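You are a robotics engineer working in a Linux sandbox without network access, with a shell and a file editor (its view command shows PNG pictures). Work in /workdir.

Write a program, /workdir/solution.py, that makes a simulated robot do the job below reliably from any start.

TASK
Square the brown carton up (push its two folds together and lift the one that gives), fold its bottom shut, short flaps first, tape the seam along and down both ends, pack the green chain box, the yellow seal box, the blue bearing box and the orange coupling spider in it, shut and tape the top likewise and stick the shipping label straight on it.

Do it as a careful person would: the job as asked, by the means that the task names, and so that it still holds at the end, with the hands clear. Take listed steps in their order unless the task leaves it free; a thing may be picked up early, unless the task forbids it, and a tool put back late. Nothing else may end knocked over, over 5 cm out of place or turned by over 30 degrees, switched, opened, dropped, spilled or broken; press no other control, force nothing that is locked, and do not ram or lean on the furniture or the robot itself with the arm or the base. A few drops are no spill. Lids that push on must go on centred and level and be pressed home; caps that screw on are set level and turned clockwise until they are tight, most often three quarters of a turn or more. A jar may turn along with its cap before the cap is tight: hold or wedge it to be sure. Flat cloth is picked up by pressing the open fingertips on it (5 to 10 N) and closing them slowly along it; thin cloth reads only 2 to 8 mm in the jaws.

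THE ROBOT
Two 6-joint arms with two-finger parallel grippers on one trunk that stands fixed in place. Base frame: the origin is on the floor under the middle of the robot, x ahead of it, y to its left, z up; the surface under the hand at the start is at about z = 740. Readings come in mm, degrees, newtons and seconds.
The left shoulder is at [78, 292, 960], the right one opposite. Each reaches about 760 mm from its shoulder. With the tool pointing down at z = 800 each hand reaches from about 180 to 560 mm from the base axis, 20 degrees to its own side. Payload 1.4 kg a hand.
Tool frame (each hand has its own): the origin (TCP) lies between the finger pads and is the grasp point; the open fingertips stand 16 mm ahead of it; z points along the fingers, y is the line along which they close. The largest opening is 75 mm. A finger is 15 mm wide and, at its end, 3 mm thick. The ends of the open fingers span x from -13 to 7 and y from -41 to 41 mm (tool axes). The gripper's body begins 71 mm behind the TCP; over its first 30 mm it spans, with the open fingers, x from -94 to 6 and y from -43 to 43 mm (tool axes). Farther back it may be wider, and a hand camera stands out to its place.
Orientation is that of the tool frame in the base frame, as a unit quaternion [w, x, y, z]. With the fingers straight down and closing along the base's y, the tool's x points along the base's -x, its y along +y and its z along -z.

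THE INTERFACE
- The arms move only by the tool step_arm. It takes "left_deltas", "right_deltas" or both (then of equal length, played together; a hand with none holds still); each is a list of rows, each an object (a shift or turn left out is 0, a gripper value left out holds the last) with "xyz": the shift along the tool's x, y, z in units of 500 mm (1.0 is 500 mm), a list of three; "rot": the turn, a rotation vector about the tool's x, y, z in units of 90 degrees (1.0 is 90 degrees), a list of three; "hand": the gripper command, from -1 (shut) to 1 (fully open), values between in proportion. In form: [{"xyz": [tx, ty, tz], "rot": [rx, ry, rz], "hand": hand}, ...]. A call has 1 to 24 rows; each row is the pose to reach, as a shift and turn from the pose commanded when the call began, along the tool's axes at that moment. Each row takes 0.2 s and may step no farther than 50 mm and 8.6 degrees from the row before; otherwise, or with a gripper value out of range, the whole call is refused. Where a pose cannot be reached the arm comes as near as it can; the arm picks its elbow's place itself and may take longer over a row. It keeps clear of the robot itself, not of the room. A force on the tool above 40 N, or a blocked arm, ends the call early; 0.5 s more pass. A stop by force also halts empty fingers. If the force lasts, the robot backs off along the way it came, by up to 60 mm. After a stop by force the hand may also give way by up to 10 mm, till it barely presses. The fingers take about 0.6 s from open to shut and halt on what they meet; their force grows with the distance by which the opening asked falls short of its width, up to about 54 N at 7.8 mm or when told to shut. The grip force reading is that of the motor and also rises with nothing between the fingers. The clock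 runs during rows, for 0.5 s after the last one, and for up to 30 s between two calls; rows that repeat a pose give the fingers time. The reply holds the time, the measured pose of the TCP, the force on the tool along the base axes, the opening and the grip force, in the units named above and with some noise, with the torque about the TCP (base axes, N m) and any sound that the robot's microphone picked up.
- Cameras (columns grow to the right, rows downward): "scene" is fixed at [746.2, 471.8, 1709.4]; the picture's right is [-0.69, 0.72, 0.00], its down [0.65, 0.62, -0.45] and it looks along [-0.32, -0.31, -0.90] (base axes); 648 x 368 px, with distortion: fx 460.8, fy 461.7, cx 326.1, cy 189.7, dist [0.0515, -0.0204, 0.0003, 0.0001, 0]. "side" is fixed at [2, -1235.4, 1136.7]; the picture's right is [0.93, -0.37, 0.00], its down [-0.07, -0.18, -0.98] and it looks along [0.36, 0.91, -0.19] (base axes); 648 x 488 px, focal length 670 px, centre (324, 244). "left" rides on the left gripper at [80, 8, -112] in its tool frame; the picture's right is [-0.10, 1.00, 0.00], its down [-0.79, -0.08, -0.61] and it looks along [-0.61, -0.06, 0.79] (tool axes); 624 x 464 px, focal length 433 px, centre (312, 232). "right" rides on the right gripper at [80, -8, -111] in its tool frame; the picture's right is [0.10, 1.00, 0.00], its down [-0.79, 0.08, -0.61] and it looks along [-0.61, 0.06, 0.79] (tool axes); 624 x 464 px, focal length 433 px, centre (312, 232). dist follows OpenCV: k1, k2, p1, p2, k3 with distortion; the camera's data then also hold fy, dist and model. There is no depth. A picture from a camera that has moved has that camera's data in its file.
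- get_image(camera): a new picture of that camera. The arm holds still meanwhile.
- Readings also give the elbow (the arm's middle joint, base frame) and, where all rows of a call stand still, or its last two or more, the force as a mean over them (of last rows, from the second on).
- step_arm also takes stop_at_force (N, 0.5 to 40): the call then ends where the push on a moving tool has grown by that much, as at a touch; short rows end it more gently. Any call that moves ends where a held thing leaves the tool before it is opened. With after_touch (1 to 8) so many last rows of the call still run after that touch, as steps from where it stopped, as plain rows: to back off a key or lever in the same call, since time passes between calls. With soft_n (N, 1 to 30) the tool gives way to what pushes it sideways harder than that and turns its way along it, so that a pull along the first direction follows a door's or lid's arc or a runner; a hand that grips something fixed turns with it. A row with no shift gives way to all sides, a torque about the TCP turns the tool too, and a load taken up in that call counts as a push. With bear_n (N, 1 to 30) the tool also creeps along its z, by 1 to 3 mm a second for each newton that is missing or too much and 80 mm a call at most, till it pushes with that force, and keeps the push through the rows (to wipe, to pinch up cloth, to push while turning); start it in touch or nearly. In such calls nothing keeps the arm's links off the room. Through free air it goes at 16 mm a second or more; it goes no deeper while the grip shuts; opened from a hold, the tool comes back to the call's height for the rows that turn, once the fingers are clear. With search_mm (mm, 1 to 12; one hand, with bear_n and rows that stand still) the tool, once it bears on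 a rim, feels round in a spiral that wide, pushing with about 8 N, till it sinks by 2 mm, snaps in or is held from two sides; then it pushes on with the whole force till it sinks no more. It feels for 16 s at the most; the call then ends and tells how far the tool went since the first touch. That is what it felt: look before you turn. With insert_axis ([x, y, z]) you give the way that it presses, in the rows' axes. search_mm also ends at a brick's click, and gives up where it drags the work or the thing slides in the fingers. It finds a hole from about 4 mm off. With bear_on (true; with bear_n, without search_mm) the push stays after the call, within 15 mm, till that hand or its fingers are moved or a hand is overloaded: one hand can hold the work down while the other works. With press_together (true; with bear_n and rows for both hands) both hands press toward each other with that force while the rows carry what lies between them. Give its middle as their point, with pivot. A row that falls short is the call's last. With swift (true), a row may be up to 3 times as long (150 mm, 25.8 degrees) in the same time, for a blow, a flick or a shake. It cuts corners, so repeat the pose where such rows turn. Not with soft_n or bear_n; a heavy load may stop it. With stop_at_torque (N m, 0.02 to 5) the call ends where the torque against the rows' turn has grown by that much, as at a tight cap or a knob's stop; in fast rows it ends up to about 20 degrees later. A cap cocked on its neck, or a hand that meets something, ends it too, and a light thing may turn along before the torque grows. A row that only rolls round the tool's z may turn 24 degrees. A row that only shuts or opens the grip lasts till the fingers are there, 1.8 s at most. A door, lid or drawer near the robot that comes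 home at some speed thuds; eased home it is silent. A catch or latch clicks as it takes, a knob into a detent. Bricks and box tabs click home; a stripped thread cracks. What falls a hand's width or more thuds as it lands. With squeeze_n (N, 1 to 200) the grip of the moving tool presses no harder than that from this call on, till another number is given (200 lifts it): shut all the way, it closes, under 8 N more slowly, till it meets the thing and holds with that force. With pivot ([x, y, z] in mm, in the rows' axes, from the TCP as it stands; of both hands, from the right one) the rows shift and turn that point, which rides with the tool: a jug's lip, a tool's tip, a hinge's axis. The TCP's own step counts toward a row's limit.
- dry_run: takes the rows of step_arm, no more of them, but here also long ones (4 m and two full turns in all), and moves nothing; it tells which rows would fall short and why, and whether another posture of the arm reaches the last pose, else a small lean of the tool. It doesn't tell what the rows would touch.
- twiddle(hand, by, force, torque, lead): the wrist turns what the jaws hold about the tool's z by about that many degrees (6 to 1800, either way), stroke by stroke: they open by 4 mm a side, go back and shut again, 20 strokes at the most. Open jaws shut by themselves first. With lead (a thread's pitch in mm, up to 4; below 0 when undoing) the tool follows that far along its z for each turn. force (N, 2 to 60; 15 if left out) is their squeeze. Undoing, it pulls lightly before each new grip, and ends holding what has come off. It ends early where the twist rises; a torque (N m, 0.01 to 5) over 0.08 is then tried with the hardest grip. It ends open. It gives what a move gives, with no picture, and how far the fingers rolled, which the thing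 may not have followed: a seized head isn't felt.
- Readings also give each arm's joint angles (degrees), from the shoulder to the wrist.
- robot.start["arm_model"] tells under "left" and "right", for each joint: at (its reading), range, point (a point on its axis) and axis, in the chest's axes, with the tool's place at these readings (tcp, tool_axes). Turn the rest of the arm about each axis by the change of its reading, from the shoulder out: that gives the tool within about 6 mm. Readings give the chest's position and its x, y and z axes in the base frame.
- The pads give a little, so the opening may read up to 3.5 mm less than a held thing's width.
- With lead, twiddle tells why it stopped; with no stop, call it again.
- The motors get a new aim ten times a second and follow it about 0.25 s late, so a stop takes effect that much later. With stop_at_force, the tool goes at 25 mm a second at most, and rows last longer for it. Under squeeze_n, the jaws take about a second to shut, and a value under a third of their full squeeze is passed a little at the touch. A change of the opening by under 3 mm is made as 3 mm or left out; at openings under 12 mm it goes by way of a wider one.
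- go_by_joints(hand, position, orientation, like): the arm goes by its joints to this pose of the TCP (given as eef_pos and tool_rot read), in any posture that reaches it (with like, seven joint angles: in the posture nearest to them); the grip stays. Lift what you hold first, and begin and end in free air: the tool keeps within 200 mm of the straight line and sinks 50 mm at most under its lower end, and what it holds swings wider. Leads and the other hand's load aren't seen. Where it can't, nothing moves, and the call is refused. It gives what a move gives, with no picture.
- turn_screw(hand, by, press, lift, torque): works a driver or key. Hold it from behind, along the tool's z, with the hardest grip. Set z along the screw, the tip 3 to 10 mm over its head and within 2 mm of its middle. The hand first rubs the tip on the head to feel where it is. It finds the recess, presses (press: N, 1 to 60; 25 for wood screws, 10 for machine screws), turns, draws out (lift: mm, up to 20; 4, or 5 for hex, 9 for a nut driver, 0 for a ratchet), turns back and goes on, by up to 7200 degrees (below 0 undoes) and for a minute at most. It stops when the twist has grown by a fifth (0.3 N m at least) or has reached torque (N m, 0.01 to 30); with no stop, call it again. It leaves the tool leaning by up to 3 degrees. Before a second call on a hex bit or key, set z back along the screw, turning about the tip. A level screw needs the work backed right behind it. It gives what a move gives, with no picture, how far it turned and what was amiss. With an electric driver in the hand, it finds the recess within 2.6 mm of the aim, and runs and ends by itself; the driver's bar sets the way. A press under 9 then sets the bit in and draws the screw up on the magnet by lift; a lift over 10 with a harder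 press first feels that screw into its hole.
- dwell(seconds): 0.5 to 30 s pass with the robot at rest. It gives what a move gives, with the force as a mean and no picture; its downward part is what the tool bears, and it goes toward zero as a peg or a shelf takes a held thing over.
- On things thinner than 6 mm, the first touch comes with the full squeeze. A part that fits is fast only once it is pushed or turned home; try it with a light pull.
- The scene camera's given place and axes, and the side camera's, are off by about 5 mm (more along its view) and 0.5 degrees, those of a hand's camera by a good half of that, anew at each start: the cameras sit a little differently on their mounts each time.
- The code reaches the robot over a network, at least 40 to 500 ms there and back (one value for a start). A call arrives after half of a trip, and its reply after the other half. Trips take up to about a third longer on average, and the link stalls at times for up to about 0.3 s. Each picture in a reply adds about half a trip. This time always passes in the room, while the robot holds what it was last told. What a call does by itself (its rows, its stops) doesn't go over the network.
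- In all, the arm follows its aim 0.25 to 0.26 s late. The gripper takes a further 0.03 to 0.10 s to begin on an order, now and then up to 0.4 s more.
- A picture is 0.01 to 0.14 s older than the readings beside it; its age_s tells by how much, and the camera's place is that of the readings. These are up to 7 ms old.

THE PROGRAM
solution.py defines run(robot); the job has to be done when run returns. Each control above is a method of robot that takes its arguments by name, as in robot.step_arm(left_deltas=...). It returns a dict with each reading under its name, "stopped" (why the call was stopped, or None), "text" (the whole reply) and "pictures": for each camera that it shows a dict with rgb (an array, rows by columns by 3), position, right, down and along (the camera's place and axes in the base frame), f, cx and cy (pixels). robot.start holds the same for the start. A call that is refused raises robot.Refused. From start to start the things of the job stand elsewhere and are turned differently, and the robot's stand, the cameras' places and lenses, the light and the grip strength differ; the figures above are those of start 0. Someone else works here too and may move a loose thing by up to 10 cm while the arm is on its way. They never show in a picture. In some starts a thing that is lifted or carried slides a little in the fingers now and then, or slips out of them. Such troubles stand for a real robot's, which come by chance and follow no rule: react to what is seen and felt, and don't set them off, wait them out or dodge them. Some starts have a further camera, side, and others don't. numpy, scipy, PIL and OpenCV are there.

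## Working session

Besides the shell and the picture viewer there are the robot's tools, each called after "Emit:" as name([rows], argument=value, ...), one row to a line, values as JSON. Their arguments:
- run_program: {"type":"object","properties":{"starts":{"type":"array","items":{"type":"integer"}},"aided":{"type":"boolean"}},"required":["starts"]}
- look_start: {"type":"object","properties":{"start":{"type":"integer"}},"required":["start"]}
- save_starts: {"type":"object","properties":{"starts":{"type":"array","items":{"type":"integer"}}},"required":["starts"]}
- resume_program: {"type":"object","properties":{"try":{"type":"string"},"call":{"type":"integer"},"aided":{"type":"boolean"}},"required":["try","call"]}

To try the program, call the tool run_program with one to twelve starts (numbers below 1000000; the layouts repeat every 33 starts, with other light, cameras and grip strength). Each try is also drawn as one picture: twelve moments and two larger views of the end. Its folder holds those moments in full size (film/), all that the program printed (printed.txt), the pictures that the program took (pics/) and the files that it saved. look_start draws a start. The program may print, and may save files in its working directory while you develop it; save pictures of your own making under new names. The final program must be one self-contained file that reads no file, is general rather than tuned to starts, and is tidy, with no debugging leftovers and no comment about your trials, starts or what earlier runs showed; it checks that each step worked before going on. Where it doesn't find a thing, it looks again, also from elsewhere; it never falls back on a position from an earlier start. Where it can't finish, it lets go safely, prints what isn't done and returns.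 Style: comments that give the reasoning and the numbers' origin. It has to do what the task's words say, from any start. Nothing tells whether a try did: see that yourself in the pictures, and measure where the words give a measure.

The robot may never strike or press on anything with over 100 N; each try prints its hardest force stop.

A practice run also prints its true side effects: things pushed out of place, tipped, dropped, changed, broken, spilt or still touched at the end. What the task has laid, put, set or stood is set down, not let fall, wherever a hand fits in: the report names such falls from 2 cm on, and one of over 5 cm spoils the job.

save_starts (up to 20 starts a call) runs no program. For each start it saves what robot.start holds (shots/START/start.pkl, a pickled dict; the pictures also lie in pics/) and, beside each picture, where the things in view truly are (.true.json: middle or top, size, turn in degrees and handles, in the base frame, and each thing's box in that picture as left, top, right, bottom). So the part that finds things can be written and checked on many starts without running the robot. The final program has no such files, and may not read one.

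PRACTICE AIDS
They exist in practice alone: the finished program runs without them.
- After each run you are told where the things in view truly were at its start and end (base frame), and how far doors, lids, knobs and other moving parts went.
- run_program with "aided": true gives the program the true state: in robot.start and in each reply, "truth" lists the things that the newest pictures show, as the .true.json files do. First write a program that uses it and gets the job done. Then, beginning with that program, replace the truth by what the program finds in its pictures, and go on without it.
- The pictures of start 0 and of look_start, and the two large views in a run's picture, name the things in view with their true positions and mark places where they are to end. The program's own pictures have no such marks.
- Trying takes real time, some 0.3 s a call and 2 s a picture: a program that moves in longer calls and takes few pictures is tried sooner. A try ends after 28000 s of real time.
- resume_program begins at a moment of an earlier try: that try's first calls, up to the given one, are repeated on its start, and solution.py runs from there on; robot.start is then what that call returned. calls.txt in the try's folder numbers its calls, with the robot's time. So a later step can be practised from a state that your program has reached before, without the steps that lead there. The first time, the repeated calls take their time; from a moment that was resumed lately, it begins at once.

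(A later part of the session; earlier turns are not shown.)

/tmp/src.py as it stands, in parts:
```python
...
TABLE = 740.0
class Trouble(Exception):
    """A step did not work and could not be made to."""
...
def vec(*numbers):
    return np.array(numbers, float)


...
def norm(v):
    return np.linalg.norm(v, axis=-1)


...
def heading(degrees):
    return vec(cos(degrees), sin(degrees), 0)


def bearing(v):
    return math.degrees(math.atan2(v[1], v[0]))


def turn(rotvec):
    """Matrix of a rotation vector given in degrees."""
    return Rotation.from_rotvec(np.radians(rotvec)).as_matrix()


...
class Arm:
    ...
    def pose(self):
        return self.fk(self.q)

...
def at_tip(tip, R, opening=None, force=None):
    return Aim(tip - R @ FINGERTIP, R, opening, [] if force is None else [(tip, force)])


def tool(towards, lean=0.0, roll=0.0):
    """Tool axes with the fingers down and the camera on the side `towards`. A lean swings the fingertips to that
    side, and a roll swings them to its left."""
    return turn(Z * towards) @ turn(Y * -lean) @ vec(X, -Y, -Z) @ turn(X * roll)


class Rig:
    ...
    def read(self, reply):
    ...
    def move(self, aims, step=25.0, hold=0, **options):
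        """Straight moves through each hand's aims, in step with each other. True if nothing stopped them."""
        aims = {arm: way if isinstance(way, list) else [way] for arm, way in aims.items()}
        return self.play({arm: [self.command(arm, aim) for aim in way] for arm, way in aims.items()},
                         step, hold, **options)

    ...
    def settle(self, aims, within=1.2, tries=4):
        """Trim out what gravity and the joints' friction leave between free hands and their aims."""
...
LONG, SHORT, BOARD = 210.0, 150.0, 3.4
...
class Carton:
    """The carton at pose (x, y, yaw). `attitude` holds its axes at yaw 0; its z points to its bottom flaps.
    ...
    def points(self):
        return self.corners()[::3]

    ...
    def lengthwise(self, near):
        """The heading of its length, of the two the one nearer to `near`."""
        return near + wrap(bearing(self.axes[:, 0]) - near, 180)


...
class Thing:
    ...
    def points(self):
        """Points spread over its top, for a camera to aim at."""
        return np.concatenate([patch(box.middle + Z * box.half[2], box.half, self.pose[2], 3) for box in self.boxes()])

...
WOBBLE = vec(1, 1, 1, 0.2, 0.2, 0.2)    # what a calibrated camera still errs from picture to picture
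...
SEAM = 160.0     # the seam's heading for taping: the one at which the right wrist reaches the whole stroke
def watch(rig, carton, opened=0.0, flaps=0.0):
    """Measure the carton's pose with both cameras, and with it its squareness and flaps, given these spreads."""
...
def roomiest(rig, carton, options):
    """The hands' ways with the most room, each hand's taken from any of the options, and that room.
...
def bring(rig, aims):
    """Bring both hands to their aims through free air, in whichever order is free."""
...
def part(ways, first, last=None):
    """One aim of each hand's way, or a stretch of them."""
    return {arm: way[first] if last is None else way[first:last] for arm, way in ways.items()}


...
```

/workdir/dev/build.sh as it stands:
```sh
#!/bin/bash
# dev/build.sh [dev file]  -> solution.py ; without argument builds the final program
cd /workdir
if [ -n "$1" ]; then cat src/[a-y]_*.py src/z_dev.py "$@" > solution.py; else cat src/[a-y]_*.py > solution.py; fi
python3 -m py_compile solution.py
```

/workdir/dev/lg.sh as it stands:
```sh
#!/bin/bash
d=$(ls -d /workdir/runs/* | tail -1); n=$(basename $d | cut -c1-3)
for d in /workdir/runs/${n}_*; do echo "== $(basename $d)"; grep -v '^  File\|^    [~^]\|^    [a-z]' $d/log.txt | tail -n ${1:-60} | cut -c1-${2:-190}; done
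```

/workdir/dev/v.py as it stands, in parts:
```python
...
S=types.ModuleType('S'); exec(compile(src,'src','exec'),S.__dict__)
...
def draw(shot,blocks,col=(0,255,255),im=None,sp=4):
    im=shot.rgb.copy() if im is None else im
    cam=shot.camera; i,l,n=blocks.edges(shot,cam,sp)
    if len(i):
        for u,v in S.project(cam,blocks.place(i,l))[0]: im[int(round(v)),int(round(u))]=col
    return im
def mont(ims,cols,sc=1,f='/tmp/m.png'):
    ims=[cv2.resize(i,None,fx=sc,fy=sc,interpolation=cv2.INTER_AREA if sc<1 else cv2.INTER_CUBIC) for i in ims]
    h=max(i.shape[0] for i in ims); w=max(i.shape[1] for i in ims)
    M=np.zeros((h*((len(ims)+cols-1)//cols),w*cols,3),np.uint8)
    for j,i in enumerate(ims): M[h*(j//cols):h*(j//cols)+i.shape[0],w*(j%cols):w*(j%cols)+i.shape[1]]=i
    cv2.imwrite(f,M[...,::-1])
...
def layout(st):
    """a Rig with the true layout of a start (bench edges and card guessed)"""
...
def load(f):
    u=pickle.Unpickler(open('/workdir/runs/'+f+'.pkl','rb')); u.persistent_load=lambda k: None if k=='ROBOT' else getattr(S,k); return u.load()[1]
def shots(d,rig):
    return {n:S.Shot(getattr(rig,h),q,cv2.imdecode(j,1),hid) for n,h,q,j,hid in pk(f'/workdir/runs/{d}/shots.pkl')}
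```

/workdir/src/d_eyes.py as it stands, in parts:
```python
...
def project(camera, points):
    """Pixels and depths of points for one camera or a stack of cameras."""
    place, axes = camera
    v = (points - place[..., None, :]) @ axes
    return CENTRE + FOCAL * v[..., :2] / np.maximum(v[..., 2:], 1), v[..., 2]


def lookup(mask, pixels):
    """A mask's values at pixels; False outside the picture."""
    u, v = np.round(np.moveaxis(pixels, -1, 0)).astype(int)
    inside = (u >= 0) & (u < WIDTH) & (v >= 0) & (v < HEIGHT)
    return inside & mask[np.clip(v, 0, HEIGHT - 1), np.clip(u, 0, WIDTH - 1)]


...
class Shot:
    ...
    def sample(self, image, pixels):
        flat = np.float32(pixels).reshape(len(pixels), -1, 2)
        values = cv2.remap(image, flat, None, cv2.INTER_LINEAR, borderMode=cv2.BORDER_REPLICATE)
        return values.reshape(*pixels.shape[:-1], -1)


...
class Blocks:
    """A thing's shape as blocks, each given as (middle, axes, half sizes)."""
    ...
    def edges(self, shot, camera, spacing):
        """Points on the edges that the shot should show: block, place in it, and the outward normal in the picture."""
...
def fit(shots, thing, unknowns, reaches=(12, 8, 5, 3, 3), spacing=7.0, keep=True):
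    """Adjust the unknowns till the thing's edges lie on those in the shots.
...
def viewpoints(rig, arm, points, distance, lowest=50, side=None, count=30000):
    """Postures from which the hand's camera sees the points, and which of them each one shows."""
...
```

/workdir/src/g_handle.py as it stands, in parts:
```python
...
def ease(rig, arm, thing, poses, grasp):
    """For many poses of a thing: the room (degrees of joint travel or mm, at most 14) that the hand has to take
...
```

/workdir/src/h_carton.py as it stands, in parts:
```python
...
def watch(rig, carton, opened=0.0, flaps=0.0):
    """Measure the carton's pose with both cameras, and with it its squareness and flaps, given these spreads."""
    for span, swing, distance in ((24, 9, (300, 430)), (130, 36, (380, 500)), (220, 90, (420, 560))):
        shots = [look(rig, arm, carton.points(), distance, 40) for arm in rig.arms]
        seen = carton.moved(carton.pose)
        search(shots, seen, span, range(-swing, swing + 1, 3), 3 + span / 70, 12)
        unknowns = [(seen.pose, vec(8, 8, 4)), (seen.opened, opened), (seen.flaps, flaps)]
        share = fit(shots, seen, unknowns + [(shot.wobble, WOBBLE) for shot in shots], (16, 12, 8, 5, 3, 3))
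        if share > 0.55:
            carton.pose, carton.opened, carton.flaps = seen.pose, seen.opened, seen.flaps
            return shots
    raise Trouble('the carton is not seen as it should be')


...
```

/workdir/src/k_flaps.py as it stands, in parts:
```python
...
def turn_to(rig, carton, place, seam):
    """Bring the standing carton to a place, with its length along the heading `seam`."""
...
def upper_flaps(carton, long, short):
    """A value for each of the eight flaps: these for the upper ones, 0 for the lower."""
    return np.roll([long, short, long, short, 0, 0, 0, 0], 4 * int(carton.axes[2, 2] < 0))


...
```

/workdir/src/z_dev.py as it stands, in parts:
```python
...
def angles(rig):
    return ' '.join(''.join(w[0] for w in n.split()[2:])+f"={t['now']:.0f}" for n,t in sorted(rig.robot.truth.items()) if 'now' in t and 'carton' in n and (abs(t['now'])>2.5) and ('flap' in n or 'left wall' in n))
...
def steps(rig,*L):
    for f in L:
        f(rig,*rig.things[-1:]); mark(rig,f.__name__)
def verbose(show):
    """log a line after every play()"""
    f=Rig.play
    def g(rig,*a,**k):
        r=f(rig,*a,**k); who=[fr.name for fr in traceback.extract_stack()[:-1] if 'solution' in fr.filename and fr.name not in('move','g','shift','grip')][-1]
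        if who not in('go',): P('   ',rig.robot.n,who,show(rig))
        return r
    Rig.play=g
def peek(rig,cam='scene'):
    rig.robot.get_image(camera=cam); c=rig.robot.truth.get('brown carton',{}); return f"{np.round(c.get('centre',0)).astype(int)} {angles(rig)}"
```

```bash
cd /workdir
cat > src/j_tip.py <<'E'


def tipping(rig, carton, place, pitch, swing, roll, nearer):
    """Ways to take the carton between the shut fingertips by its left and right walls, turn it over by a quarter,
    near side up, and set it down at a place; and the carton as it then lies. Pressed at the walls' middles, it does
    not shear; `nearer` moves the tips from there toward the side that ends on top. The wrists turn it by `swing`
    degrees in the air, which is as far as they go, and then roll it the rest of the way over its lowest edge."""
    start, across = carton.middle, bearing(carton.wall(Y)[2])
    ahead, corners = heading(across - 90), carton.corners() - start
    edge = ahead * (corners @ ahead).max() + Z * (TABLE - start[2])

    def turned(angle):
        return turn(Z * (90 - across) * min(1, angle / swing)) @ turn(heading(across) * angle)

    def aim(arm, angle, rise, gap=0, force=0):
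        _, wall, out = carton.wall(Y * arm.side)
        spin, share = turned(angle), min(1, angle / swing)
        foot = (1 - share) * (start + edge) + share * (place + turned(90) @ edge)
        R = turned(min(angle, swing)) @ tool(across + 90, -pitch, roll * arm.side)
        point = vec(*foot[:2], TABLE + rise) + spin @ (wall - start - edge + out * (BOARD / 2 + gap) - ahead * nearer)
        return at_tip(point + 3 * arm.side * R[:, 1], R, 0, -spin @ out * force)

    ways = {arm: [aim(arm, 0, 0, 32), aim(arm, 0, 0, 14), aim(arm, 0, 0, 0, 1), aim(arm, 0, 0, 0, 8)]
            + [aim(arm, angle, 18, 0, 8) for angle in np.linspace(0, swing, 8)]
            + [aim(arm, angle, -3, 0, 8) for angle in np.linspace(swing, 90, 4)]
            + [aim(arm, 90, -1, 2), aim(arm, 90, 0, 15), aim(arm, 90, 0, 30)] for arm in rig.arms}
    return ways, Carton((*place[:2], 0), turned(90) @ carton.axes, carton.opened[0], carton.flaps)


def tip_over(rig, carton, places, nearer=0):
    """Turn the carton over by a quarter, to the first of these places that the hands reach with ease."""
    best = (-2, None, None)
    for place in places:
        for swing in (84, 74, 64):
            options = [tipping(rig, carton, place, pitch, swing, roll, nearer)
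                       for roll in (38, 46) for pitch in (60, 70, 50, 80)]
            ways, room = roomiest(rig, carton, [ways for ways, _ in options])
            if best[0] < 8 and room > best[0] + 2:
                best = room, ways, options[0][1]
        if best[0] >= 8:
            break
    _, ways, after = best
    if ways is None:
        raise Trouble('there is no room to turn the carton over')
    bring(rig, part(ways, 0))
    rig.move(part(ways, 1), 15)
    rig.settle(part(ways, 1), 2.5, 2)
    rig.move(part(ways, 2, 4), 8, hold=1)
    rig.move(part(ways, 4, -7), 14, hold=1)
    rig.move(part(ways, -7, -3), 6, hold=1)
    rig.move(part(ways, -3, 99), 10)
    carton.pose, carton.attitude = after.pose, after.attitude
E
cat > dev/t6.py <<'E'
from v import *
for st in (0,17):
  rig=layout(st); rig.things=rig.things[-1:]; rig.fixtures=rig.fixtures[:3]
  for W in (430,470):
    V=S.vec
    c=S.Carton((W+10,130,-90),opened=90)
    def best(c,place,nearer=0):
        for swing in (84,74,64):
            row=[]
            for roll in (38,46):
                for pitch in (50,60,70,80):
                    w,after=S.tipping(rig,c,place,pitch,swing,roll,nearer); rig.things=[c]
                    row.append('%d/%d'%rig.room(w,[c]))
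            print(W,swing,row)
        return after
    c=best(c,V(W,20,740)); print()
    k=c.lengthwise(160); c.pose[2]+=160-k; c.flaps[:4]=90
    c=best(c,V(W-20,20,740)); print(np.round(c.axes)[:,2]);
    c=best(c,V(W,20,740),20); print(np.round(c.axes)[:,2]);
  break
E
cd dev && python3 t6.py | cut -c1-150
```

```text
Traceback (most recent call last):
  File "/workdir/dev/t6.py", line 3, in <module>
    rig=layout(st); rig.things=rig.things[-1:]; rig.fixtures=rig.fixtures[:3]
  File "/workdir/dev/v.py", line 51, in layout
    B=json.load(open('/workdir/dev/benches.json')).get(str(st))
                ~~~~^^^^^^^^^^^^^^^^^^^^^^^^^^^^^
FileNotFoundError: [Errno 2] No such file or directory: '/workdir/dev/benches.json'
```

```bash
cd /workdir/dev && sed -i "s#rig=layout(st); rig.things=rig.things\[-1:\]; rig.fixtures=rig.fixtures\[:3\]#rig=load('041_start17/square_up'); print(rig.bench.front,rig.bench.spot); rig.fixtures=rig.fixtures[:3]#" t6.py && python3 t6.py | cut -c1-150
```

```text
315.0 [435.  20. 740.]
430 84 ['-18/-18', '0/34', '15/12', '-6/-7', '-12/-12', '3/28', '13/8', '-2/-10']
430 74 ['0/57', '15/34', '16/12', '-6/-7', '3/49', '17/28', '13/8', '-2/-10']
430 64 ['15/57', '27/34', '16/12', '-6/-7', '17/49', '26/28', '13/8', '-2/-10']

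430 84 ['-3/83', '11/81', '13/58', '0/25', '1/79', '14/74', '11/52', '-5/23']
430 74 ['11/83', '18/81', '13/58', '0/25', '14/88', '15/74', '11/52', '-5/23']
430 64 ['23/83', '18/81', '13/58', '0/25', '20/88', '15/74', '11/52', '-5/23']
[ 1. -0.  0.]
430 84 ['-6/50', '11/63', '9/42', '-13/-13', '0/43', '15/56', '11/38', '-11/19']
430 74 ['11/63', '15/64', '9/42', '-13/-13', '15/56', '17/58', '11/38', '-11/19']
430 64 ['23/75', '15/64', '9/42', '-13/-13', '24/69', '17/58', '11/38', '-11/19']
[ 0.  0. -1.]
470 84 ['-33/-33', '-20/-20', '4/12', '1/-7', '-27/-27', '-15/-15', '7/8', '4/-10']
470 74 ['-20/-20', '4/34', '21/12', '1/-7', '-15/-15', '7/28', '19/8', '4/-10']
470 64 ['4/57', '21/34', '22/12', '1/-7', '7/49', '23/28', '19/8', '4/-10']

470 84 ['-24/-24', '-1/81', '16/59', '4/38', '-18/-18', '3/74', '18/55', '0/36']
470 74 ['-1/81', '16/81', '20/59', '4/38', '3/88', '19/74', '18/55', '0/36']
470 64 ['16/99', '25/81', '20/59', '4/38', '19/95', '23/74', '18/55', '0/36']
[ 1. -0.  0.]
470 84 ['-32/-32', '-9/57', '16/42', '-3/22', '-18/-18', '0/56', '17/38', '-2/19']
470 74 ['-9/57', '16/64', '18/42', '-3/22', '0/56', '20/58', '17/38', '-2/19']
470 64 ['16/75', '24/64', '18/42', '-3/22', '20/69', '26/58', '17/38', '-2/19']
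[ 0.  0. -1.]
```

```bash
cd /workdir && cat > dev/s4.py <<'E'
FROM='041_start17/square_up'
def tip1(rig,carton):
    spot=rig.bench.spot
    tip_over(rig,carton,[spot,spot-X*20]); watch(rig,carton,opened=3); turn_to(rig,carton,spot,90)
def turn1(rig,carton): turn_to(rig,carton,rig.bench.spot,SEAM)
def main(rig):
    verbose(lambda rig:f'{rig.left.tip} {rig.right.tip} g{rig.left.opening:.0f},{rig.right.opening:.0f} {peek(rig)}')
    steps(rig,tip1,fold_short_flaps,turn1,fold_long_flaps)
E
dev/build.sh dev/s4.py
```

```text
(no output)
```

Emit:
resume_program(try="041_start17", call=192, aided=true)

```text
start 17: the program ran to its end; ended at 481 s after 87 calls; force stops 0; side effects: none; picture: runs/044_start17/film.png
truly, at the start (base frame, mm): brown carton middle [461.0, 97.0, 742.0], turned -66.0 degrees; green chain box middle [470.0, 394.0, 752.0], turned 174.0 degrees; brown carton inside top [421.0, 79.0, 818.0], turned -66.0 degrees; yellow seal box middle [598.0, 308.0, 755.0], turned -13.0 degrees; blue bearing box middle [627.0, 459.0, 750.0], turned -10.0 degrees; orange coupling spider middle [653.0, 94.0, 749.0], turned -169.0 degrees; shipping label middle [478.0, -413.0, 815.0], turned -58.0 degrees; brown carton back bottom flap middle [442.0, -76.0, 751.0], turned to 0.0 degrees (shut 90.0, open 0.0); brown carton front bottom flap middle [380.0, 61.0, 742.0], turned to 0.0 degrees (shut 90.0, open 0.0); brown carton left bottom flap middle [371.0, 90.0, 748.0], turned to 0.0 degrees (shut 90.0, open 0.0); brown carton right bottom flap middle [458.0, -102.0, 744.0], turned to -0.0 degrees (shut 90.0, open 0.0); brown carton back wall middle [523.0, -39.0, 751.0], turned to 178.0 degrees (shut 90.0, open 0.0); brown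 carton left wall middle [449.0, 125.0, 748.0], turned to 2.0 degrees (shut 90.0, open 0.0); red tape gun middle [506.0, -234.0, 769.0], turned -2.0 degrees; brown carton back top flap middle [604.0, -2.0, 751.0], turned to 0.0 degrees (shut 90.0, open 0.0); brown carton left top flap middle [526.0, 160.0, 748.0], turned to 0.0 degrees (shut 90.0, open 0.0)
truly, at the end (base frame, mm): brown carton middle [438.0, -18.0, 866.0], turned -19.0 degrees; green chain box middle [469.0, 421.0, 752.0], turned 136.0 degrees; brown carton inside top [463.0, 55.0, 911.0], turned -19.0 degrees; yellow seal box middle [542.0, 488.0, 755.0], turned 91.0 degrees; blue bearing box middle [627.0, 459.0, 750.0], turned -10.0 degrees; orange coupling spider middle [471.0, 506.0, 749.0], turned 121.0 degrees; shipping label middle [478.0, -413.0, 815.0], turned -58.0 degrees; brown carton front bottom flap middle [440.0, -13.0, 955.0], turned to 7.7 degrees (shut 90.0, open 0.0); brown carton left bottom flap middle [400.0, 75.0, 915.0], turned to 86.9 degrees (shut 90.0, open 0.0); brown carton left wall middle [364.0, 89.0, 866.0], turned to 88.3 degrees (shut 90.0, open 0.0); brown carton back bottom flap middle [482.0, 98.0, 941.0], turned to 50.6 degrees (shut 90.0, open 0.0); brown carton left top flap middle [364.0, 89.0, 782.0], turned to 0.0 degrees (shut 90.0, open 0.0); brown carton back wall middle [492.0, 126.0, 866.0], turned to 91.7 degrees (shut 90.0, open 0.0); brown carton right bottom flap middle [530.0, 33.0, 914.0], turned to 88.3 degrees (shut 90.0, open 0.0); brown carton front top flap middle [439.0, -17.0, 778.0], turned to 1.1 degrees (shut 90.0, open 0.0); brown carton right wall middle [566.0, 20.0, 866.0], turned to 88.3 degrees (shut 90.0, open 0.0)
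truly, parts that move: brown carton back bottom flap turns from 90 (shut) to 0 (open) degrees: 0 at the start, 0 to 90.3 on the way, 50.6 at the end; brown carton front bottom flap turns from 90 (shut) to 0 (open) degrees: 0 at the start, -0.2 to 21.7 on the way, 7.7 at the end; brown carton left bottom flap turns from 90 (shut) to 0 (open) degrees: 0 at the start, 0 to 155.1 on the way, 86.9 at the end; brown carton right bottom flap turns from 90 (shut) to 0 (open) degrees: -0 at the start, -0 to 155.1 on the way, 88.3 at the end; brown carton back wall turns from 90 (shut) to 0 (open) degrees: 178 at the start, 88.4 to 178 on the way, 91.7 at the end; brown carton left wall turns from 90 (shut) to 0 (open) degrees: 2 at the start, 2 to 91.6 on the way, 88.3 at the end; brown carton back top flap turns from 90 (shut) to 0 (open) degrees: 0 at the start, 0 to 13.1 on the way, 1.6 at the end; brown carton left top flap turns from 90 (shut) to 0 (open) degrees: 0 at the start, 0 to 0 on the way, 0 at the end
```

```bash
cd /workdir && dev/lg.sh 70 170
```

```text
== 044_start17
    195 tip_over [441.4 254.3 817.6] [441.1   5.8 820.5] g0,0 [452 134 742] lw=92
    197 tip_over [439.5 236.1 818.3] [438.5  24.2 822.8] g0,0 [453 134 742] lw=90
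    199 tip_over [424.  127.7 890.1] [422.5 -86.4 892.1] g0,0 [355  26 879] lw=91
    201 tip_over [432.1 127.  865.8] [430.1 -85.4 867.5] g0,0 [360  26 866] lw=91
    203 tip_over [434.5 159.8 863.4] [ 435.8 -118.5  864.8] g0,0 [360  26 866] lw=91
   watch 208 0.86 [422.1  20.7  -2.2] op[90.6]  | lw=91
MARK tip1 209 t=378 real=32
    212 fold_short_flaps [414.4 189.1 964.8] [ 400.3 -145.5  963.3] g64,64 [360  26 866] lw=91
    214 settle [411.8 187.8 963.2] [ 400.7 -145.4  962.8] g64,64 [360  26 866] lw=91
    216 fold_short_flaps [406.5 112.4 881.8] [402.5 -68.2 881.9] g64,64 [358  28 866] lbf=124 lw=89 rbf=123
    218 fold_short_flaps [407.7 122.3 880.1] [402.9 -79.1 880.4] g18,18 [358  28 866] lbf=155 lw=90 rbf=155
    220 fold_short_flaps [ 407.9  110.4 1018.2] [ 402.3  -68.4 1021. ] g64,64 [358  28 866] lbf=87 lw=90 rbf=87
   watch 225 0.85 [421.9  21.3  -2. ] op[89.7] [ 0 86  0 87  0  0  0  0] | lbf=87 lw=90 rbf=87
MARK fold_short_flaps 226 t=410 real=65
    229 settle [ 345.9   44.7 1023.5] [ 257.  -332.6 1218.6] g36,75 [358  28 866] lbf=87 lw=90 rbf=87
    231 turn_to [346.9  43.5 964.9] [ 257.  -332.6 1218.6] g36,75 [358  28 866] lbf=87 lw=90 rbf=87
    233 turn_to [346.8  42.6 963.6] [ 257.  -332.6 1218.6] g3,75 [360  28 867] lbf=87 lw=89 rbf=87
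    235 turn_to [390.8 -48.9 964.5] [ 256.9 -333.  1218.6] g3,75 [423 -50 866] lbf=87 lw=87 rbf=87
    237 settle [390.4 -47.7 965.1] [ 257.  -332.6 1218.6] g3,75 [423 -49 867] lbf=87 lw=87 rbf=87
    239 turn_to [389.2 -45.  963.8] [ 257.  -332.6 1218.6] g36,75 [423 -47 866] lbf=87 lw=87 rbf=87
    241 turn_to [ 389.4  -43.7 1025.2] [ 257.  -332.6 1218.6] g36,75 [423 -47 866] lbf=87 lw=87 rbf=87
   watch 246 0.73 [436.3  20.8  70.1] op[89.7] [ 1 84  0 84  0  0  0  0] | lbf=87 lw=87 rbf=87
MARK turn1 247 t=444 real=103
    250 fold_long_flaps [467.8 109.7 972.8] [402.7 -67.8 973.2] g0,0 [423 -47 866] lbf=87 lw=87 rbf=87
    252 fold_long_flaps [459.9  88.1 969.8] [411.1 -44.3 969.6] g0,0 [424 -47 866] bbf=6 fbf=8 lbf=87 lw=88 rbf=87
    254 fold_long_flaps [460.7  82.8 964.1] [412.2 -42.1 960. ] g0,0 [424 -47 866] bbf=11 fbf=12 lbf=87 lw=88 rbf=87
    256 fold_long_flaps [460.6  80.6 960.8] [413.8 -40.6 956.1] g0,0 [424 -46 866] bbf=14 fbf=15 lbf=87 lw=88 rbf=87
    258 fold_long_flaps [459.7  77.3 958.6] [414.5 -39.1 953.5] g0,0 [424 -46 866] bbf=19 fbf=17 lbf=87 lw=88 rbf=87
    260 fold_long_flaps [458.3  73.1 954.9] [415.3 -36.1 950.4] g0,0 [425 -44 866] bbf=29 fbf=20 lbf=87 lw=88 rbf=87
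    262 fold_long_flaps [456.5  70.2 948.5] [415.3 -32.1 944.5] g0,0 [427 -40 866] bbf=42 btf=6 fbf=22 ftf=-3 lbf=87 lw=88 rbf=88
    264 fold_long_flaps [455.7  67.1 941.1] [414.  -33.1 933.7] g0,0 [428 -36 866] bbf=56 btf=9 fbf=17 ftf=-3 lbf=87 lw=88 rbf=89
    266 fold_long_flaps [454.7  64.6 932.2] [409.2 -35.4 916.9] g0,0 [428 -34 866] bbf=69 btf=10 fbf=8 ftf=-3 lbf=88 lw=88 rbf=89
    268 fold_long_flaps [452.5  60.3 917.9] [417.3 -21.6 913. ] g0,0 [436 -22 869] bbf=90 btf=11 fbf=8 lbf=90 lw=89 rbf=90
    270 fold_long_flaps [447.   51.2 916.2] [404.7 -27.6 889.2] g0,0 [434 -25 866] bbf=90 fbf=8 ftf=3 lbf=90 lw=88 rbf=90
    272 fold_long_flaps [465.2  97.9 987.6] [407.5 -53.5 986. ] g0,0 [438 -18 866] bbf=51 fbf=8 lbf=87 lw=88 rbf=88
   watch 278 0.75 [452.9  48.4  69.1] op[89.7] [52 84 51 84  0  0  0  0] | bbf=51 fbf=8 lbf=87 lw=88 rbf=88
MARK fold_long_flaps 279 t=481 real=148
```

```bash
cd /workdir && cat src/d_eyes.py
```

```text
# ------------------------------------------------------------------ pictures

WIDTH, HEIGHT, FOCAL = 624, 464, 433.0
CENTRE = vec(311.5, 231.5)
# What the left hand's own open fingers and body hide in its picture; the right hand's is the mirror image.
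OWN_HAND = [[(195, 183), (208, 200), (206, 440), (0, 464), (10, 380), (150, 235)],
            [(424, 163), (416, 175), (440, 372), (624, 372), (624, 330), (520, 245)],
            [(318, 380), (624, 365), (624, 464), (206, 464), (206, 440), (318, 432)]]


def open_view(arm):
    hidden = np.zeros((HEIGHT, WIDTH), np.uint8)
    for corners in OWN_HAND:
        cv2.fillPoly(hidden, [np.int32(corners)], 1)
    return cv2.dilate(hidden, np.ones((25, 25), np.uint8))[:, ::arm.side] == 0


def project(camera, points):
    """Pixels and depths of points for one camera or a stack of cameras."""
    place, axes = camera
    v = (points - place[..., None, :]) @ axes
    return CENTRE + FOCAL * v[..., :2] / np.maximum(v[..., 2:], 1), v[..., 2]


def lookup(mask, pixels):
    """A mask's values at pixels; False outside the picture."""
    u, v = np.round(np.moveaxis(pixels, -1, 0)).astype(int)
    inside = (u >= 0) & (u < WIDTH) & (v >= 0) & (v < HEIGHT)
    return inside & mask[np.clip(v, 0, HEIGHT - 1), np.clip(u, 0, WIDTH - 1)]


def behind_balls(eye, points, centres, radii):
    """Which points are hidden from the eye (or eyes) by any of the balls."""
    sight = points - eye[..., None, :]
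    to_ball = centres - eye[..., None, :]
    along = unit(sight) @ np.swapaxes(to_ball, -1, -2)
    miss = (to_ball ** 2).sum(-1)[..., None, :] - along ** 2
    return ((miss < radii ** 2) & (along > 0) & (along < norm(sight)[..., None])).any(-1)


class Shot:
    """A hand camera's picture with the joint readings at which it was taken."""

    def __init__(self, arm, reading, rgb, hiding):
        self.arm, self.reading, self.rgb, self.hiding = arm, reading, rgb, hiding
        self.clear = open_view(arm)
        self.wobble = np.zeros(6)
        # Logarithms make edges equally strong in light and shade; differences of them give the hue.
        r, g, b = np.moveaxis(np.log(cv2.GaussianBlur(np.float32(rgb), (0, 0), 0.8) + 10), -1, 0)
        self.tones = np.dstack([(r + 2 * g + b) / 4, 2.5 * (r - g), 2 * (g - b)])

    @property
    def camera(self):
        return self.arm.camera(self.reading + self.arm.offset, self.arm.mount + self.wobble)

    @property
    def hues(self):
        """Tones against the bench top's, which takes the camera's colour cast out."""
        return self.tones - self.arm.bench_tone

    def shows(self, points, camera):
        return lookup(self.clear, project(camera, points)[0]) & ~behind_balls(camera[0], points, *self.hiding)

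    def sample(self, image, pixels):
        flat = np.float32(pixels).reshape(len(pixels), -1, 2)
        values = cv2.remap(image, flat, None, cv2.INTER_LINEAR, borderMode=cv2.BORDER_REPLICATE)
        return values.reshape(*pixels.shape[:-1], -1)


def rays(camera, pixels):
    return unit(np.concatenate([(pixels - CENTRE) / FOCAL, np.ones((*pixels.shape[:-1], 1))], -1)) @ camera[1].T


class Blocks:
    """A thing's shape as blocks, each given as (middle, axes, half sizes)."""

    def __init__(self, blocks):
        self.middle, self.axes, self.half = (np.array(part, float) for part in zip(*blocks))

    def place(self, index, local):
        return self.middle[index] + np.einsum('nij,nj->ni', self.axes[index], local * self.half[index])

    def cast(self, eye, directions):
        """For each ray the block that it meets first (-1: none), the distance and the face's normal."""
        origin = np.einsum('bij,bi->bj', self.axes, eye - self.middle)
        way = np.einsum('bij,ni->nbj', self.axes, directions) + 1e-9
        near = (-np.sign(way) * self.half - origin) / way
        far = (np.sign(way) * self.half - origin) / way
        depth = np.where((near.max(-1) < far.min(-1)) & (near.max(-1) > 0), near.max(-1), np.inf)
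        first, n = depth.argmin(1), np.arange(len(directions))
        face = near[n, first].argmax(-1)
        normal = -self.axes[first, :, face] * np.sign(way[n, first, face])[:, None]
        return np.where(np.isfinite(depth[n, first]), first, -1), depth[n, first], normal

    def edges(self, shot, camera, spacing):
        """Points on the edges that the shot should show: block, place in it, and the outward normal in the picture."""
        index, local, along = [], [], []
        for b, half in enumerate(self.half):
            eye = (camera[0] - self.middle[b]) @ self.axes[b]
            for k, i, j in ((0, 1, 2), (1, 2, 0), (2, 0, 1)):
                count = int(2 * half[k] / spacing)
                for si, sj in ((1, 1), (1, -1), (-1, 1), (-1, -1)):
                    faces = int(si * eye[i] > half[i]) + int(sj * eye[j] > half[j])
                    # A board's narrow side hardly differs from its face, so only its outline counts.
                    if count and (faces == 1 or faces == 2 and half.min() > 5):
                        points = np.zeros((count, 3))
                        points[:, k], points[:, i], points[:, j] = (np.arange(count) * 2 + 1) / count - 1, si, sj
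                        index += [b] * count
                        local += list(points)
                        along += [self.axes[b, :, k]] * count
        index, local = np.array(index), np.array(local)
        points = self.place(index, local)
        pixels = project(camera, points)[0]
        normal = unit(project(camera, points + along)[0] - pixels + 1e-9) @ vec([0, 1], [-1, 0])
        normal *= np.sign(((pixels - project(camera, self.middle[index])[0]) * normal).sum(1) + 1e-9)[:, None]
        inner, outer = (self.cast(camera[0], rays(camera, pixels + s * normal)) for s in (-0.7, 2.5))
        distinct = (outer[0] < 0) | (outer[1] > norm(points - camera[0]) + 12) | ((inner[2] * outer[2]).sum(1) < 0.7)
        unhidden = (inner[1] > norm(points - camera[0]) - 8) & (outer[1] > norm(points - camera[0]) - 8)
        keep = distinct & unhidden & shot.shows(points, camera)
        return index[keep], local[keep], normal[keep]


def find_edges(shot, pixels, normals, reach):
    """The strongest edge within `reach` pixels along each normal: its offset and its strength."""
    steps = np.arange(-reach - 1, reach + 2)
    sideways = normals @ vec([0, 1], [-1, 0])
    grid = (pixels[:, None, None] + steps[:, None, None] * normals[:, None, None]
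            + vec(-2, 0, 2)[:, None] * sideways[:, None, None])
    profile = shot.sample(shot.tones, grid).mean(2)
    slope = norm(profile[:, 2:] - profile[:, :-2]) * lookup(shot.clear, grid[:, 1:-1, 1])
    peak = np.zeros_like(slope)
    peak[:, 1:-1] = slope[:, 1:-1] * (slope[:, 1:-1] >= np.maximum(slope[:, 2:], slope[:, :-2]))
    best = (np.sqrt(np.minimum(peak, 0.5)) * np.exp(-0.5 * (steps[1:-1] / reach) ** 2)).argmax(1).clip(1, 2 * reach - 1)
    before, at, after = (slope[np.arange(len(best)), best + k] for k in (-1, 0, 1))
    fraction = np.clip((after - before) / (2 * np.maximum(2 * at - before - after, 1e-6)), -0.5, 0.5)
    return best - reach + fraction, peak[np.arange(len(best)), best]


def fit(shots, thing, unknowns, reaches=(12, 8, 5, 3, 3), spacing=7.0, keep=True):
    """Adjust the unknowns till the thing's edges lie on those in the shots.

    Each unknown is (array, spread): the array is changed in place, and held to its first value with that
    spread. Returns the share of the expected edge points that were found within 1.5 pixels."""
    slots = [(array, k) for array, spread in unknowns for k in np.flatnonzero(np.broadcast_to(spread, array.shape))]
    spreads = np.concatenate([np.broadcast_to(spread, array.shape).ravel() for array, spread in unknowns])
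    spreads = spreads[spreads > 0]
    prior = vec(*(array[k] for array, k in slots))

    def misses(values):
        for (array, k), value in zip(slots, values):
            array[k] = value
        blocks = Blocks(thing.blocks())
        return np.concatenate([(project(shot.camera, blocks.place(index, local))[0] * normal).sum(1) - target
                               for shot, index, local, normal, target in matches])

    values = prior.copy()
    for reach in reaches:
        blocks, matches, strength = Blocks(thing.blocks()), [], []
        for shot in shots:
            camera = shot.camera
            index, local, normal = blocks.edges(shot, camera, spacing)
            if len(index):
                pixels = project(camera, blocks.place(index, local))[0]
                offset, found = find_edges(shot, pixels, normal, reach)
                matches.append((shot, index, local, normal, (pixels * normal).sum(1) + offset))
                strength.append(found)
        if not matches:
            return 0.0
        # Grain alone gives slopes of about 0.03. Points along one edge err together, so each counts a quarter.
        trust = 0.25 * np.clip((np.concatenate(strength) - 0.03) / 0.1, 0, 1)
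        miss = misses(values)
        slopes = np.column_stack([misses(values + step) - miss for step in np.eye(len(values)) * 0.01]) / 0.01
        change = np.zeros(len(values))
        for scale in np.geomspace(reach, max(1, reach / 4), 8):
            weight = trust / (1 + ((miss + slopes @ change) / scale) ** 2) ** 2
            change = -np.linalg.solve(slopes.T @ (slopes * weight[:, None]) + np.diag(spreads ** -2.0),
                                      slopes.T @ (weight * miss) + (values - prior) / spreads ** 2)
        values = values + change
        miss = misses(values)
    if not keep:
        misses(prior)
    return np.mean((np.abs(miss) < 1.5) & (trust > 0.05))


def search(shots, thing, span, yaws, step=3.0, spacing=9.0):
    """Try shifts of up to `span` mm and these turns on a thing; leave it where its edges meet the most contrast."""
    pose = thing.pose
    steps = np.arange(-span, span + 1, step)
    shifts = np.stack(np.meshgrid(steps, steps, [0]), -1).reshape(-1, 3)
    blurred = [cv2.GaussianBlur(shot.tones, (0, 0), 1.5) for shot in shots]
    first, best = pose.copy(), (-1, pose.copy())
    for yaw in yaws:
        pose[2] = first[2] + yaw
        blocks, total, count = Blocks(thing.blocks()), np.zeros(len(shifts)), 10
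        for shot, tones in zip(shots, blurred):
            index, local, normal = blocks.edges(shot, shot.camera, spacing)
            if len(index):
                pixels = project(shot.camera, (blocks.place(index, local) + shifts[:, None]).reshape(-1, 3))[0]
                pixels = pixels.reshape(len(shifts), -1, 2)
                contrast = norm(shot.sample(tones, pixels + 2.5 * normal) - shot.sample(tones, pixels - 2.5 * normal))
                total += (np.sqrt(np.minimum(contrast, 0.8)) * lookup(shot.clear, pixels)).sum(1)
                count += len(index)
        if total.max() / count > best[0]:
            best = total.max() / count, np.r_[first[:2] + shifts[total.argmax(), :2], pose[2:]]
    pose[:] = best[1]
    return best[0]


def viewpoints(rig, arm, points, distance, lowest=50, side=None, count=30000):
    """Postures from which the hand's camera sees the points, and which of them each one shows."""
    random, middle = rig.random, points.mean(0)
    up = random.uniform(lowest, 90, count)
    round_ = random.uniform(-180, 180, count) if side is None else random.normal(side, 15, count)
    back = np.column_stack([cos(up) * cos(round_), cos(up) * sin(round_), sin(up)])
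    right = unit(np.cross(back, random.normal(size=(count, 3))))
    # The free part of the picture is its upper half, so the camera aims 12 degrees under the middle.
    axes = np.stack([right, np.cross(right, back), -back], -1) @ turn(X * -12)
    place, own_axes = arm.camera(arm.q)
    p, R = arm.pose
    tool = axes @ own_axes.T @ R
    eye = middle + back * random.uniform(*distance, (count, 1))
    q, spare = arm.ik(eye - tool @ (R.T @ (place - p)), tool)
    q = q[spare > 8][:500]
    q = q[rig.clearance(arm, q, 75) > 30]
    cameras = arm.camera(q)
    other = rig.other(arm)
    return q, lookup(open_view(arm), project(cameras, points)[0]) & ~behind_balls(cameras[0], points, *other.balls(other.q))


def snap(rig, arm):
    other = rig.other(arm)
    rgb = rig.robot.get_image(camera=arm.name)['pictures'][arm.name]['rgb']
    return Shot(arm, arm.reading, rgb, other.balls(other.q))


def look(rig, arm, points, distance=(300, 480), lowest=50, side=None):
    """A picture of the points from a posture that shows most of them and is not far away."""
    for widen in (0, 60, 150):
        q, seen = viewpoints(rig, arm, points, (distance[0], distance[1] + widen), lowest - widen / 6, side)
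        for best in np.argsort(np.abs(q - arm.q).max(1) / 600 - seen.mean(1))[:3]:
            if rig.route(arm, q[best], 75) is not None:
                rig.go(arm, q[best], 75)
                return snap(rig, arm)
    raise Trouble(f'the {arm.name} camera finds no view')


def patch(middle, half, yaw=0.0, count=5):
    """A level grid of points."""
    steps = np.linspace(-1, 1, count)
    return vec(*(middle + a * half[0] * heading(yaw) + b * half[1] * heading(yaw + 90) for a in steps for b in steps))


class Plan:
    """A level grid on which pictures are laid together, as if seen from straight above."""

    def __init__(self, low, high, cell):
        self.low, self.cell = vec(*low), cell
        self.xy = np.stack(np.meshgrid(*(np.arange(a, b, cell) for a, b in zip(low, high)), indexing='ij'), -1)

    def lay(self, shots, z, colour):
        """For each shot and cell: 1 where that colour is seen at height z, 0 where another is, NaN if unseen."""
        points = np.dstack([self.xy, np.full(self.xy.shape[:2], z)])
        layers = []
        for shot in shots:
            camera = shot.camera
            pixels = project(camera, points.reshape(-1, 3))[0].reshape(self.xy.shape)
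            seen = lookup(shot.clear, pixels)
            seen[seen] = ~behind_balls(camera[0], points[seen], *shot.hiding)
            layers.append(np.where(seen, colour(*np.moveaxis(shot.sample(shot.hues, pixels), -1, 0)), np.nan))
        return np.array(layers)

    def share(self, shots, z, colour):
        layers = self.lay(shots, z, colour)
        return np.nansum(layers, 0) / np.maximum(np.isfinite(layers).sum(0), 1)

    def match(self, parts, yaws, size, allowed=True):
        """The place and turn at which outlines fit best. Each part is (share map, test of points in the thing's
        axes); the score is the share inside the outline less that in a band round it, at best 1."""
        steps = np.arange(-int(size / self.cell), int(size / self.cell) + 1) * self.cell
        grid = np.stack(np.meshgrid(steps, steps, indexing='ij'), -1)
        best = (-1, None)
        for yaw in yaws:
            score = 0
            for share, outline in parts:
                inside = np.uint8(outline(*np.moveaxis(grid @ turn(Z * yaw)[:2, :2], -1, 0)))
                band = cv2.dilate(inside, np.ones((9, 9), np.uint8)) - inside
                kernel = np.float32(inside / inside.sum() - band / band.sum())
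                score = score + cv2.filter2D(np.float32(share), -1, kernel, borderType=cv2.BORDER_CONSTANT) / len(parts)
            score = score * allowed
            if score.max() > best[0]:
                best = (score.max(), np.append(self.xy[np.unravel_index(score.argmax(), score.shape)], yaw))
        return best
```

View /workdir/runs/044_start17/film.png

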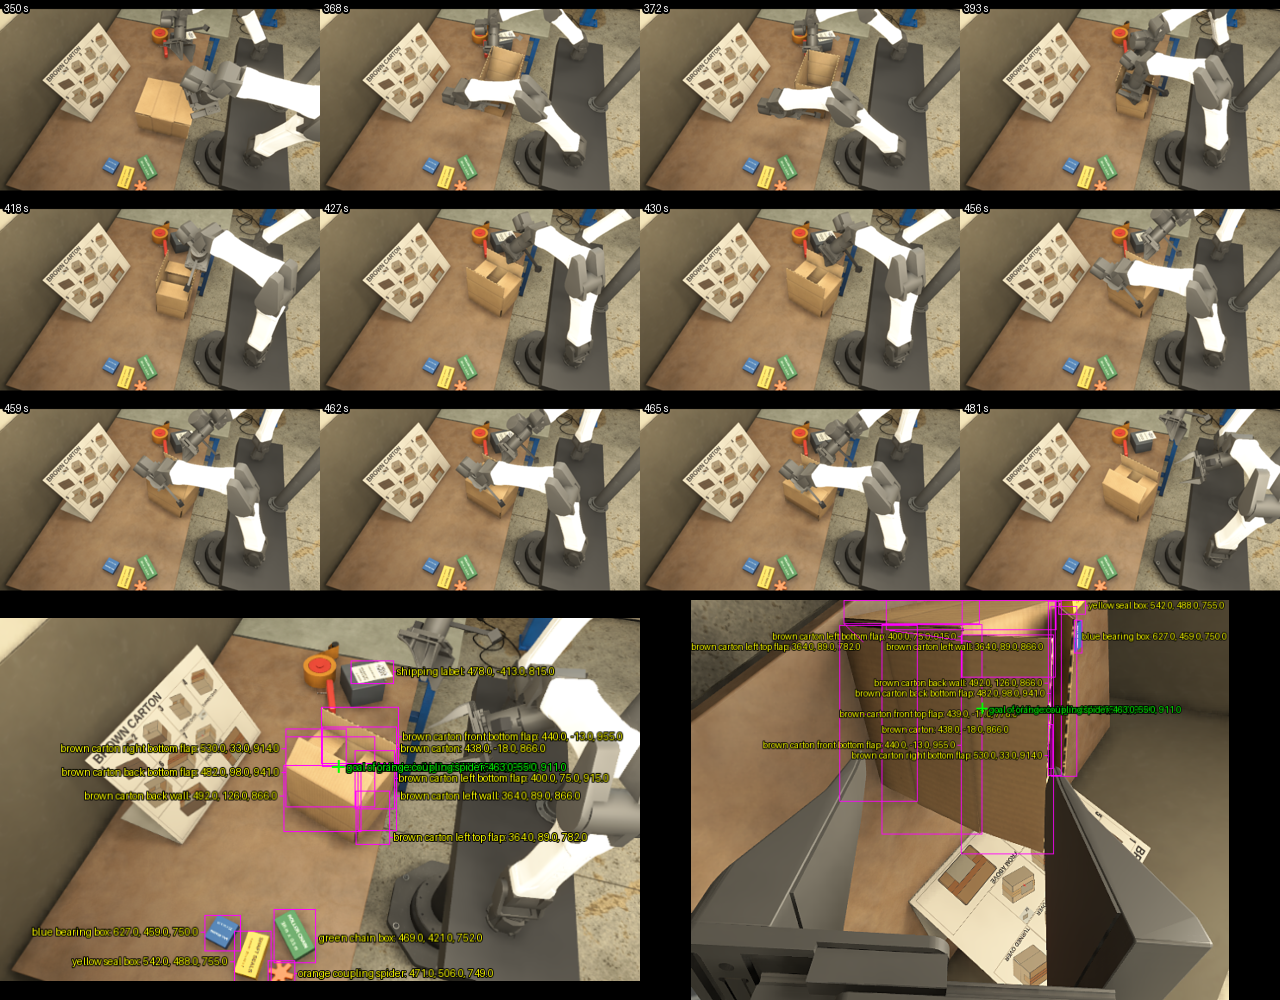

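```bash
cd /workdir && python3 - <<'E'
import re
s=open('src/d_eyes.py').read()
a=s.index('def search('); b=s.index('def viewpoints(')
s=s[:a]+'''def contrast(shots, thing, shifts, spacing):
    """For each shift of a thing the sum of the contrasts across its edges in the shots, and the number of points."""
    blocks, total, count = Blocks(thing.blocks()), np.zeros(len(shifts)), 0
    for shot in shots:
        index, local, normal = blocks.edges(shot, shot.camera, spacing)
        if len(index):
            pixels = project(shot.camera, (blocks.place(index, local) + shifts[:, None]).reshape(-1, 3))[0]
            pixels = pixels.reshape(len(shifts), -1, 2)
            step = norm(shot.sample(shot.soft, pixels + 2.5 * normal) - shot.sample(shot.soft, pixels - 2.5 * normal))
            total += (np.sqrt(np.minimum(step, 0.8)) * lookup(shot.clear, pixels)).sum(1)
            count += len(index)
    return total, count


def search(shots, thing, span, yaws, step=3.0, spacing=9.0):
    """Try shifts of up to `span` mm and these turns on a thing; leave it where its edges meet the most contrast."""
    pose = thing.pose
    steps = np.arange(-span, span + 1, step)
    shifts = np.stack(np.meshgrid(steps, steps, [0]), -1).reshape(-1, 3)
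    first, best = pose.copy(), (-1, pose.copy())
    for yaw in yaws:
        pose[2] = first[2] + yaw
        total, count = contrast(shots, thing, shifts, spacing)
        if total.max() / (count + 10) > best[0]:
            best = total.max() / (count + 10), np.r_[first[:2] + shifts[total.argmax(), :2], pose[2:]]
    pose[:] = best[1]
    return best[0]


def sweep(shots, thing, angles, k, values):
    """Try these values for one of a thing's angles and leave it at the best; an edge on plain card counts against."""
    scores = []
    for angles[k] in values:
        total, count = contrast(shots, thing, np.zeros((1, 3)), 7.0)
        scores.append(total[0] - 0.3 * count)
    angles[k] = values[np.argmax(scores)]


'''+s[b:]
s=s.replace('''2.5 * (r - g), 2 * (g - b)])
''','''2.5 * (r - g), 2 * (g - b)])
        self.soft = cv2.GaussianBlur(self.tones, (0, 0), 1.5)
''')
open('src/d_eyes.py','w').write(s)
s=open('src/h_carton.py').read()
s=s.replace('''        share = fit(shots, seen, unknowns + [(shot.wobble, WOBBLE) for shot in shots], (16, 12, 8, 5, 3, 3))
''','''        unknowns += [(shot.wobble, WOBBLE) for shot in shots]
        share = fit(shots, seen, unknowns, (16, 12, 8, 5, 3, 3))
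        for k in np.flatnonzero(np.broadcast_to(flaps, 8) > 10):
            sweep(shots, seen, seen.flaps, k, np.arange(0, 110, 2.5))
            share = fit(shots, seen, unknowns, (5, 3))
''')
open('src/h_carton.py','w').write(s)
E
cat > dev/t7.py <<'E'
from v import *
import time
for mk,ns,sp in (('fold_short_flaps',(220,226),(3,12)),('turn1',(241,247),(12,12)),('fold_long_flaps',(272,279),(12,12))):
    rig=load('044_start17/'+mk); sh=shots('044_start17',rig); L=[s for n,s in sh.items() if ns[0]<n<ns[1]]
    c=rig.things[-1]; t=time.time()
    flaps=S.upper_flaps(c,*sp)
    unknowns=[(c.pose,S.vec(8,8,4)),(c.opened,3),(c.flaps,flaps)]+[(s.wobble,S.WOBBLE) for s in L]
    share=S.fit(L,c,unknowns,(16,12,8,5,3,3)); print(len(L),share,c.pose,c.opened,c.flaps)
    for k in np.flatnonzero(flaps>10):
        S.sweep(L,c,c.flaps,k,np.arange(0,110,2.5)); x=c.flaps[k]; share=S.fit(L,c,unknowns,(5,3)); print('  ',k,x,share,c.flaps)
    print(time.time()-t)
mont([draw(s,S.Blocks(c.blocks())) for s in L],2)
E
cd dev && python3 t7.py
```

```text
2 0.8538899430740038 [421.9  21.3  -2.1] [89.7] [ 0.3 85.7  0.1 87.2  0.   0.   0.   0. ]
   1 85.0 0.8593155893536122 [ 0.3 85.6 -0.1 87.1  0.   0.   0.   0. ]
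   3 87.5 0.8650190114068441 [ 0.3 85.6 -0.1 87.1  0.   0.   0.   0. ]
1.7709133625030518
2 0.8598290598290599 [438.9  20.4  69.9] [87.4] [ 0.5 85.2 -0.3 84.8  0.   0.   0.   0. ]
   0 0.0 0.8544520547945206 [ 0.6 85.2 -0.2 84.9  0.   0.   0.   0. ]
   1 87.5 0.8551724137931035 [ 0.6 88.3 -0.1 85.1  0.   0.   0.   0. ]
   2 0.0 0.8598615916955017 [ 0.7 88.4 -0.1 85.1  0.   0.   0.   0. ]
   3 85.0 0.8633217993079585 [ 0.8 88.4 -0.1 85.2  0.   0.   0.   0. ]
3.2108283042907715
2 0.7549549549549549 [452.9  48.4  69.6] [88.9] [51.  86.8 51.5 85.1  0.   0.   0.   0. ]
   0 10.0 0.8932038834951457 [ 9.1 86.7 51.4 84.9  0.   0.   0.   0. ]
   1 90.0 0.9153846153846154 [ 9.  89.9 51.4 85.   0.   0.   0.   0. ]
   2 50.0 0.9173076923076923 [ 9.  90.  49.5 85.   0.   0.   0.   0. ]
   3 87.5 0.9076923076923077 [ 9.  90.  49.5 85.   0.   0.   0.   0. ]
3.265364646911621
```

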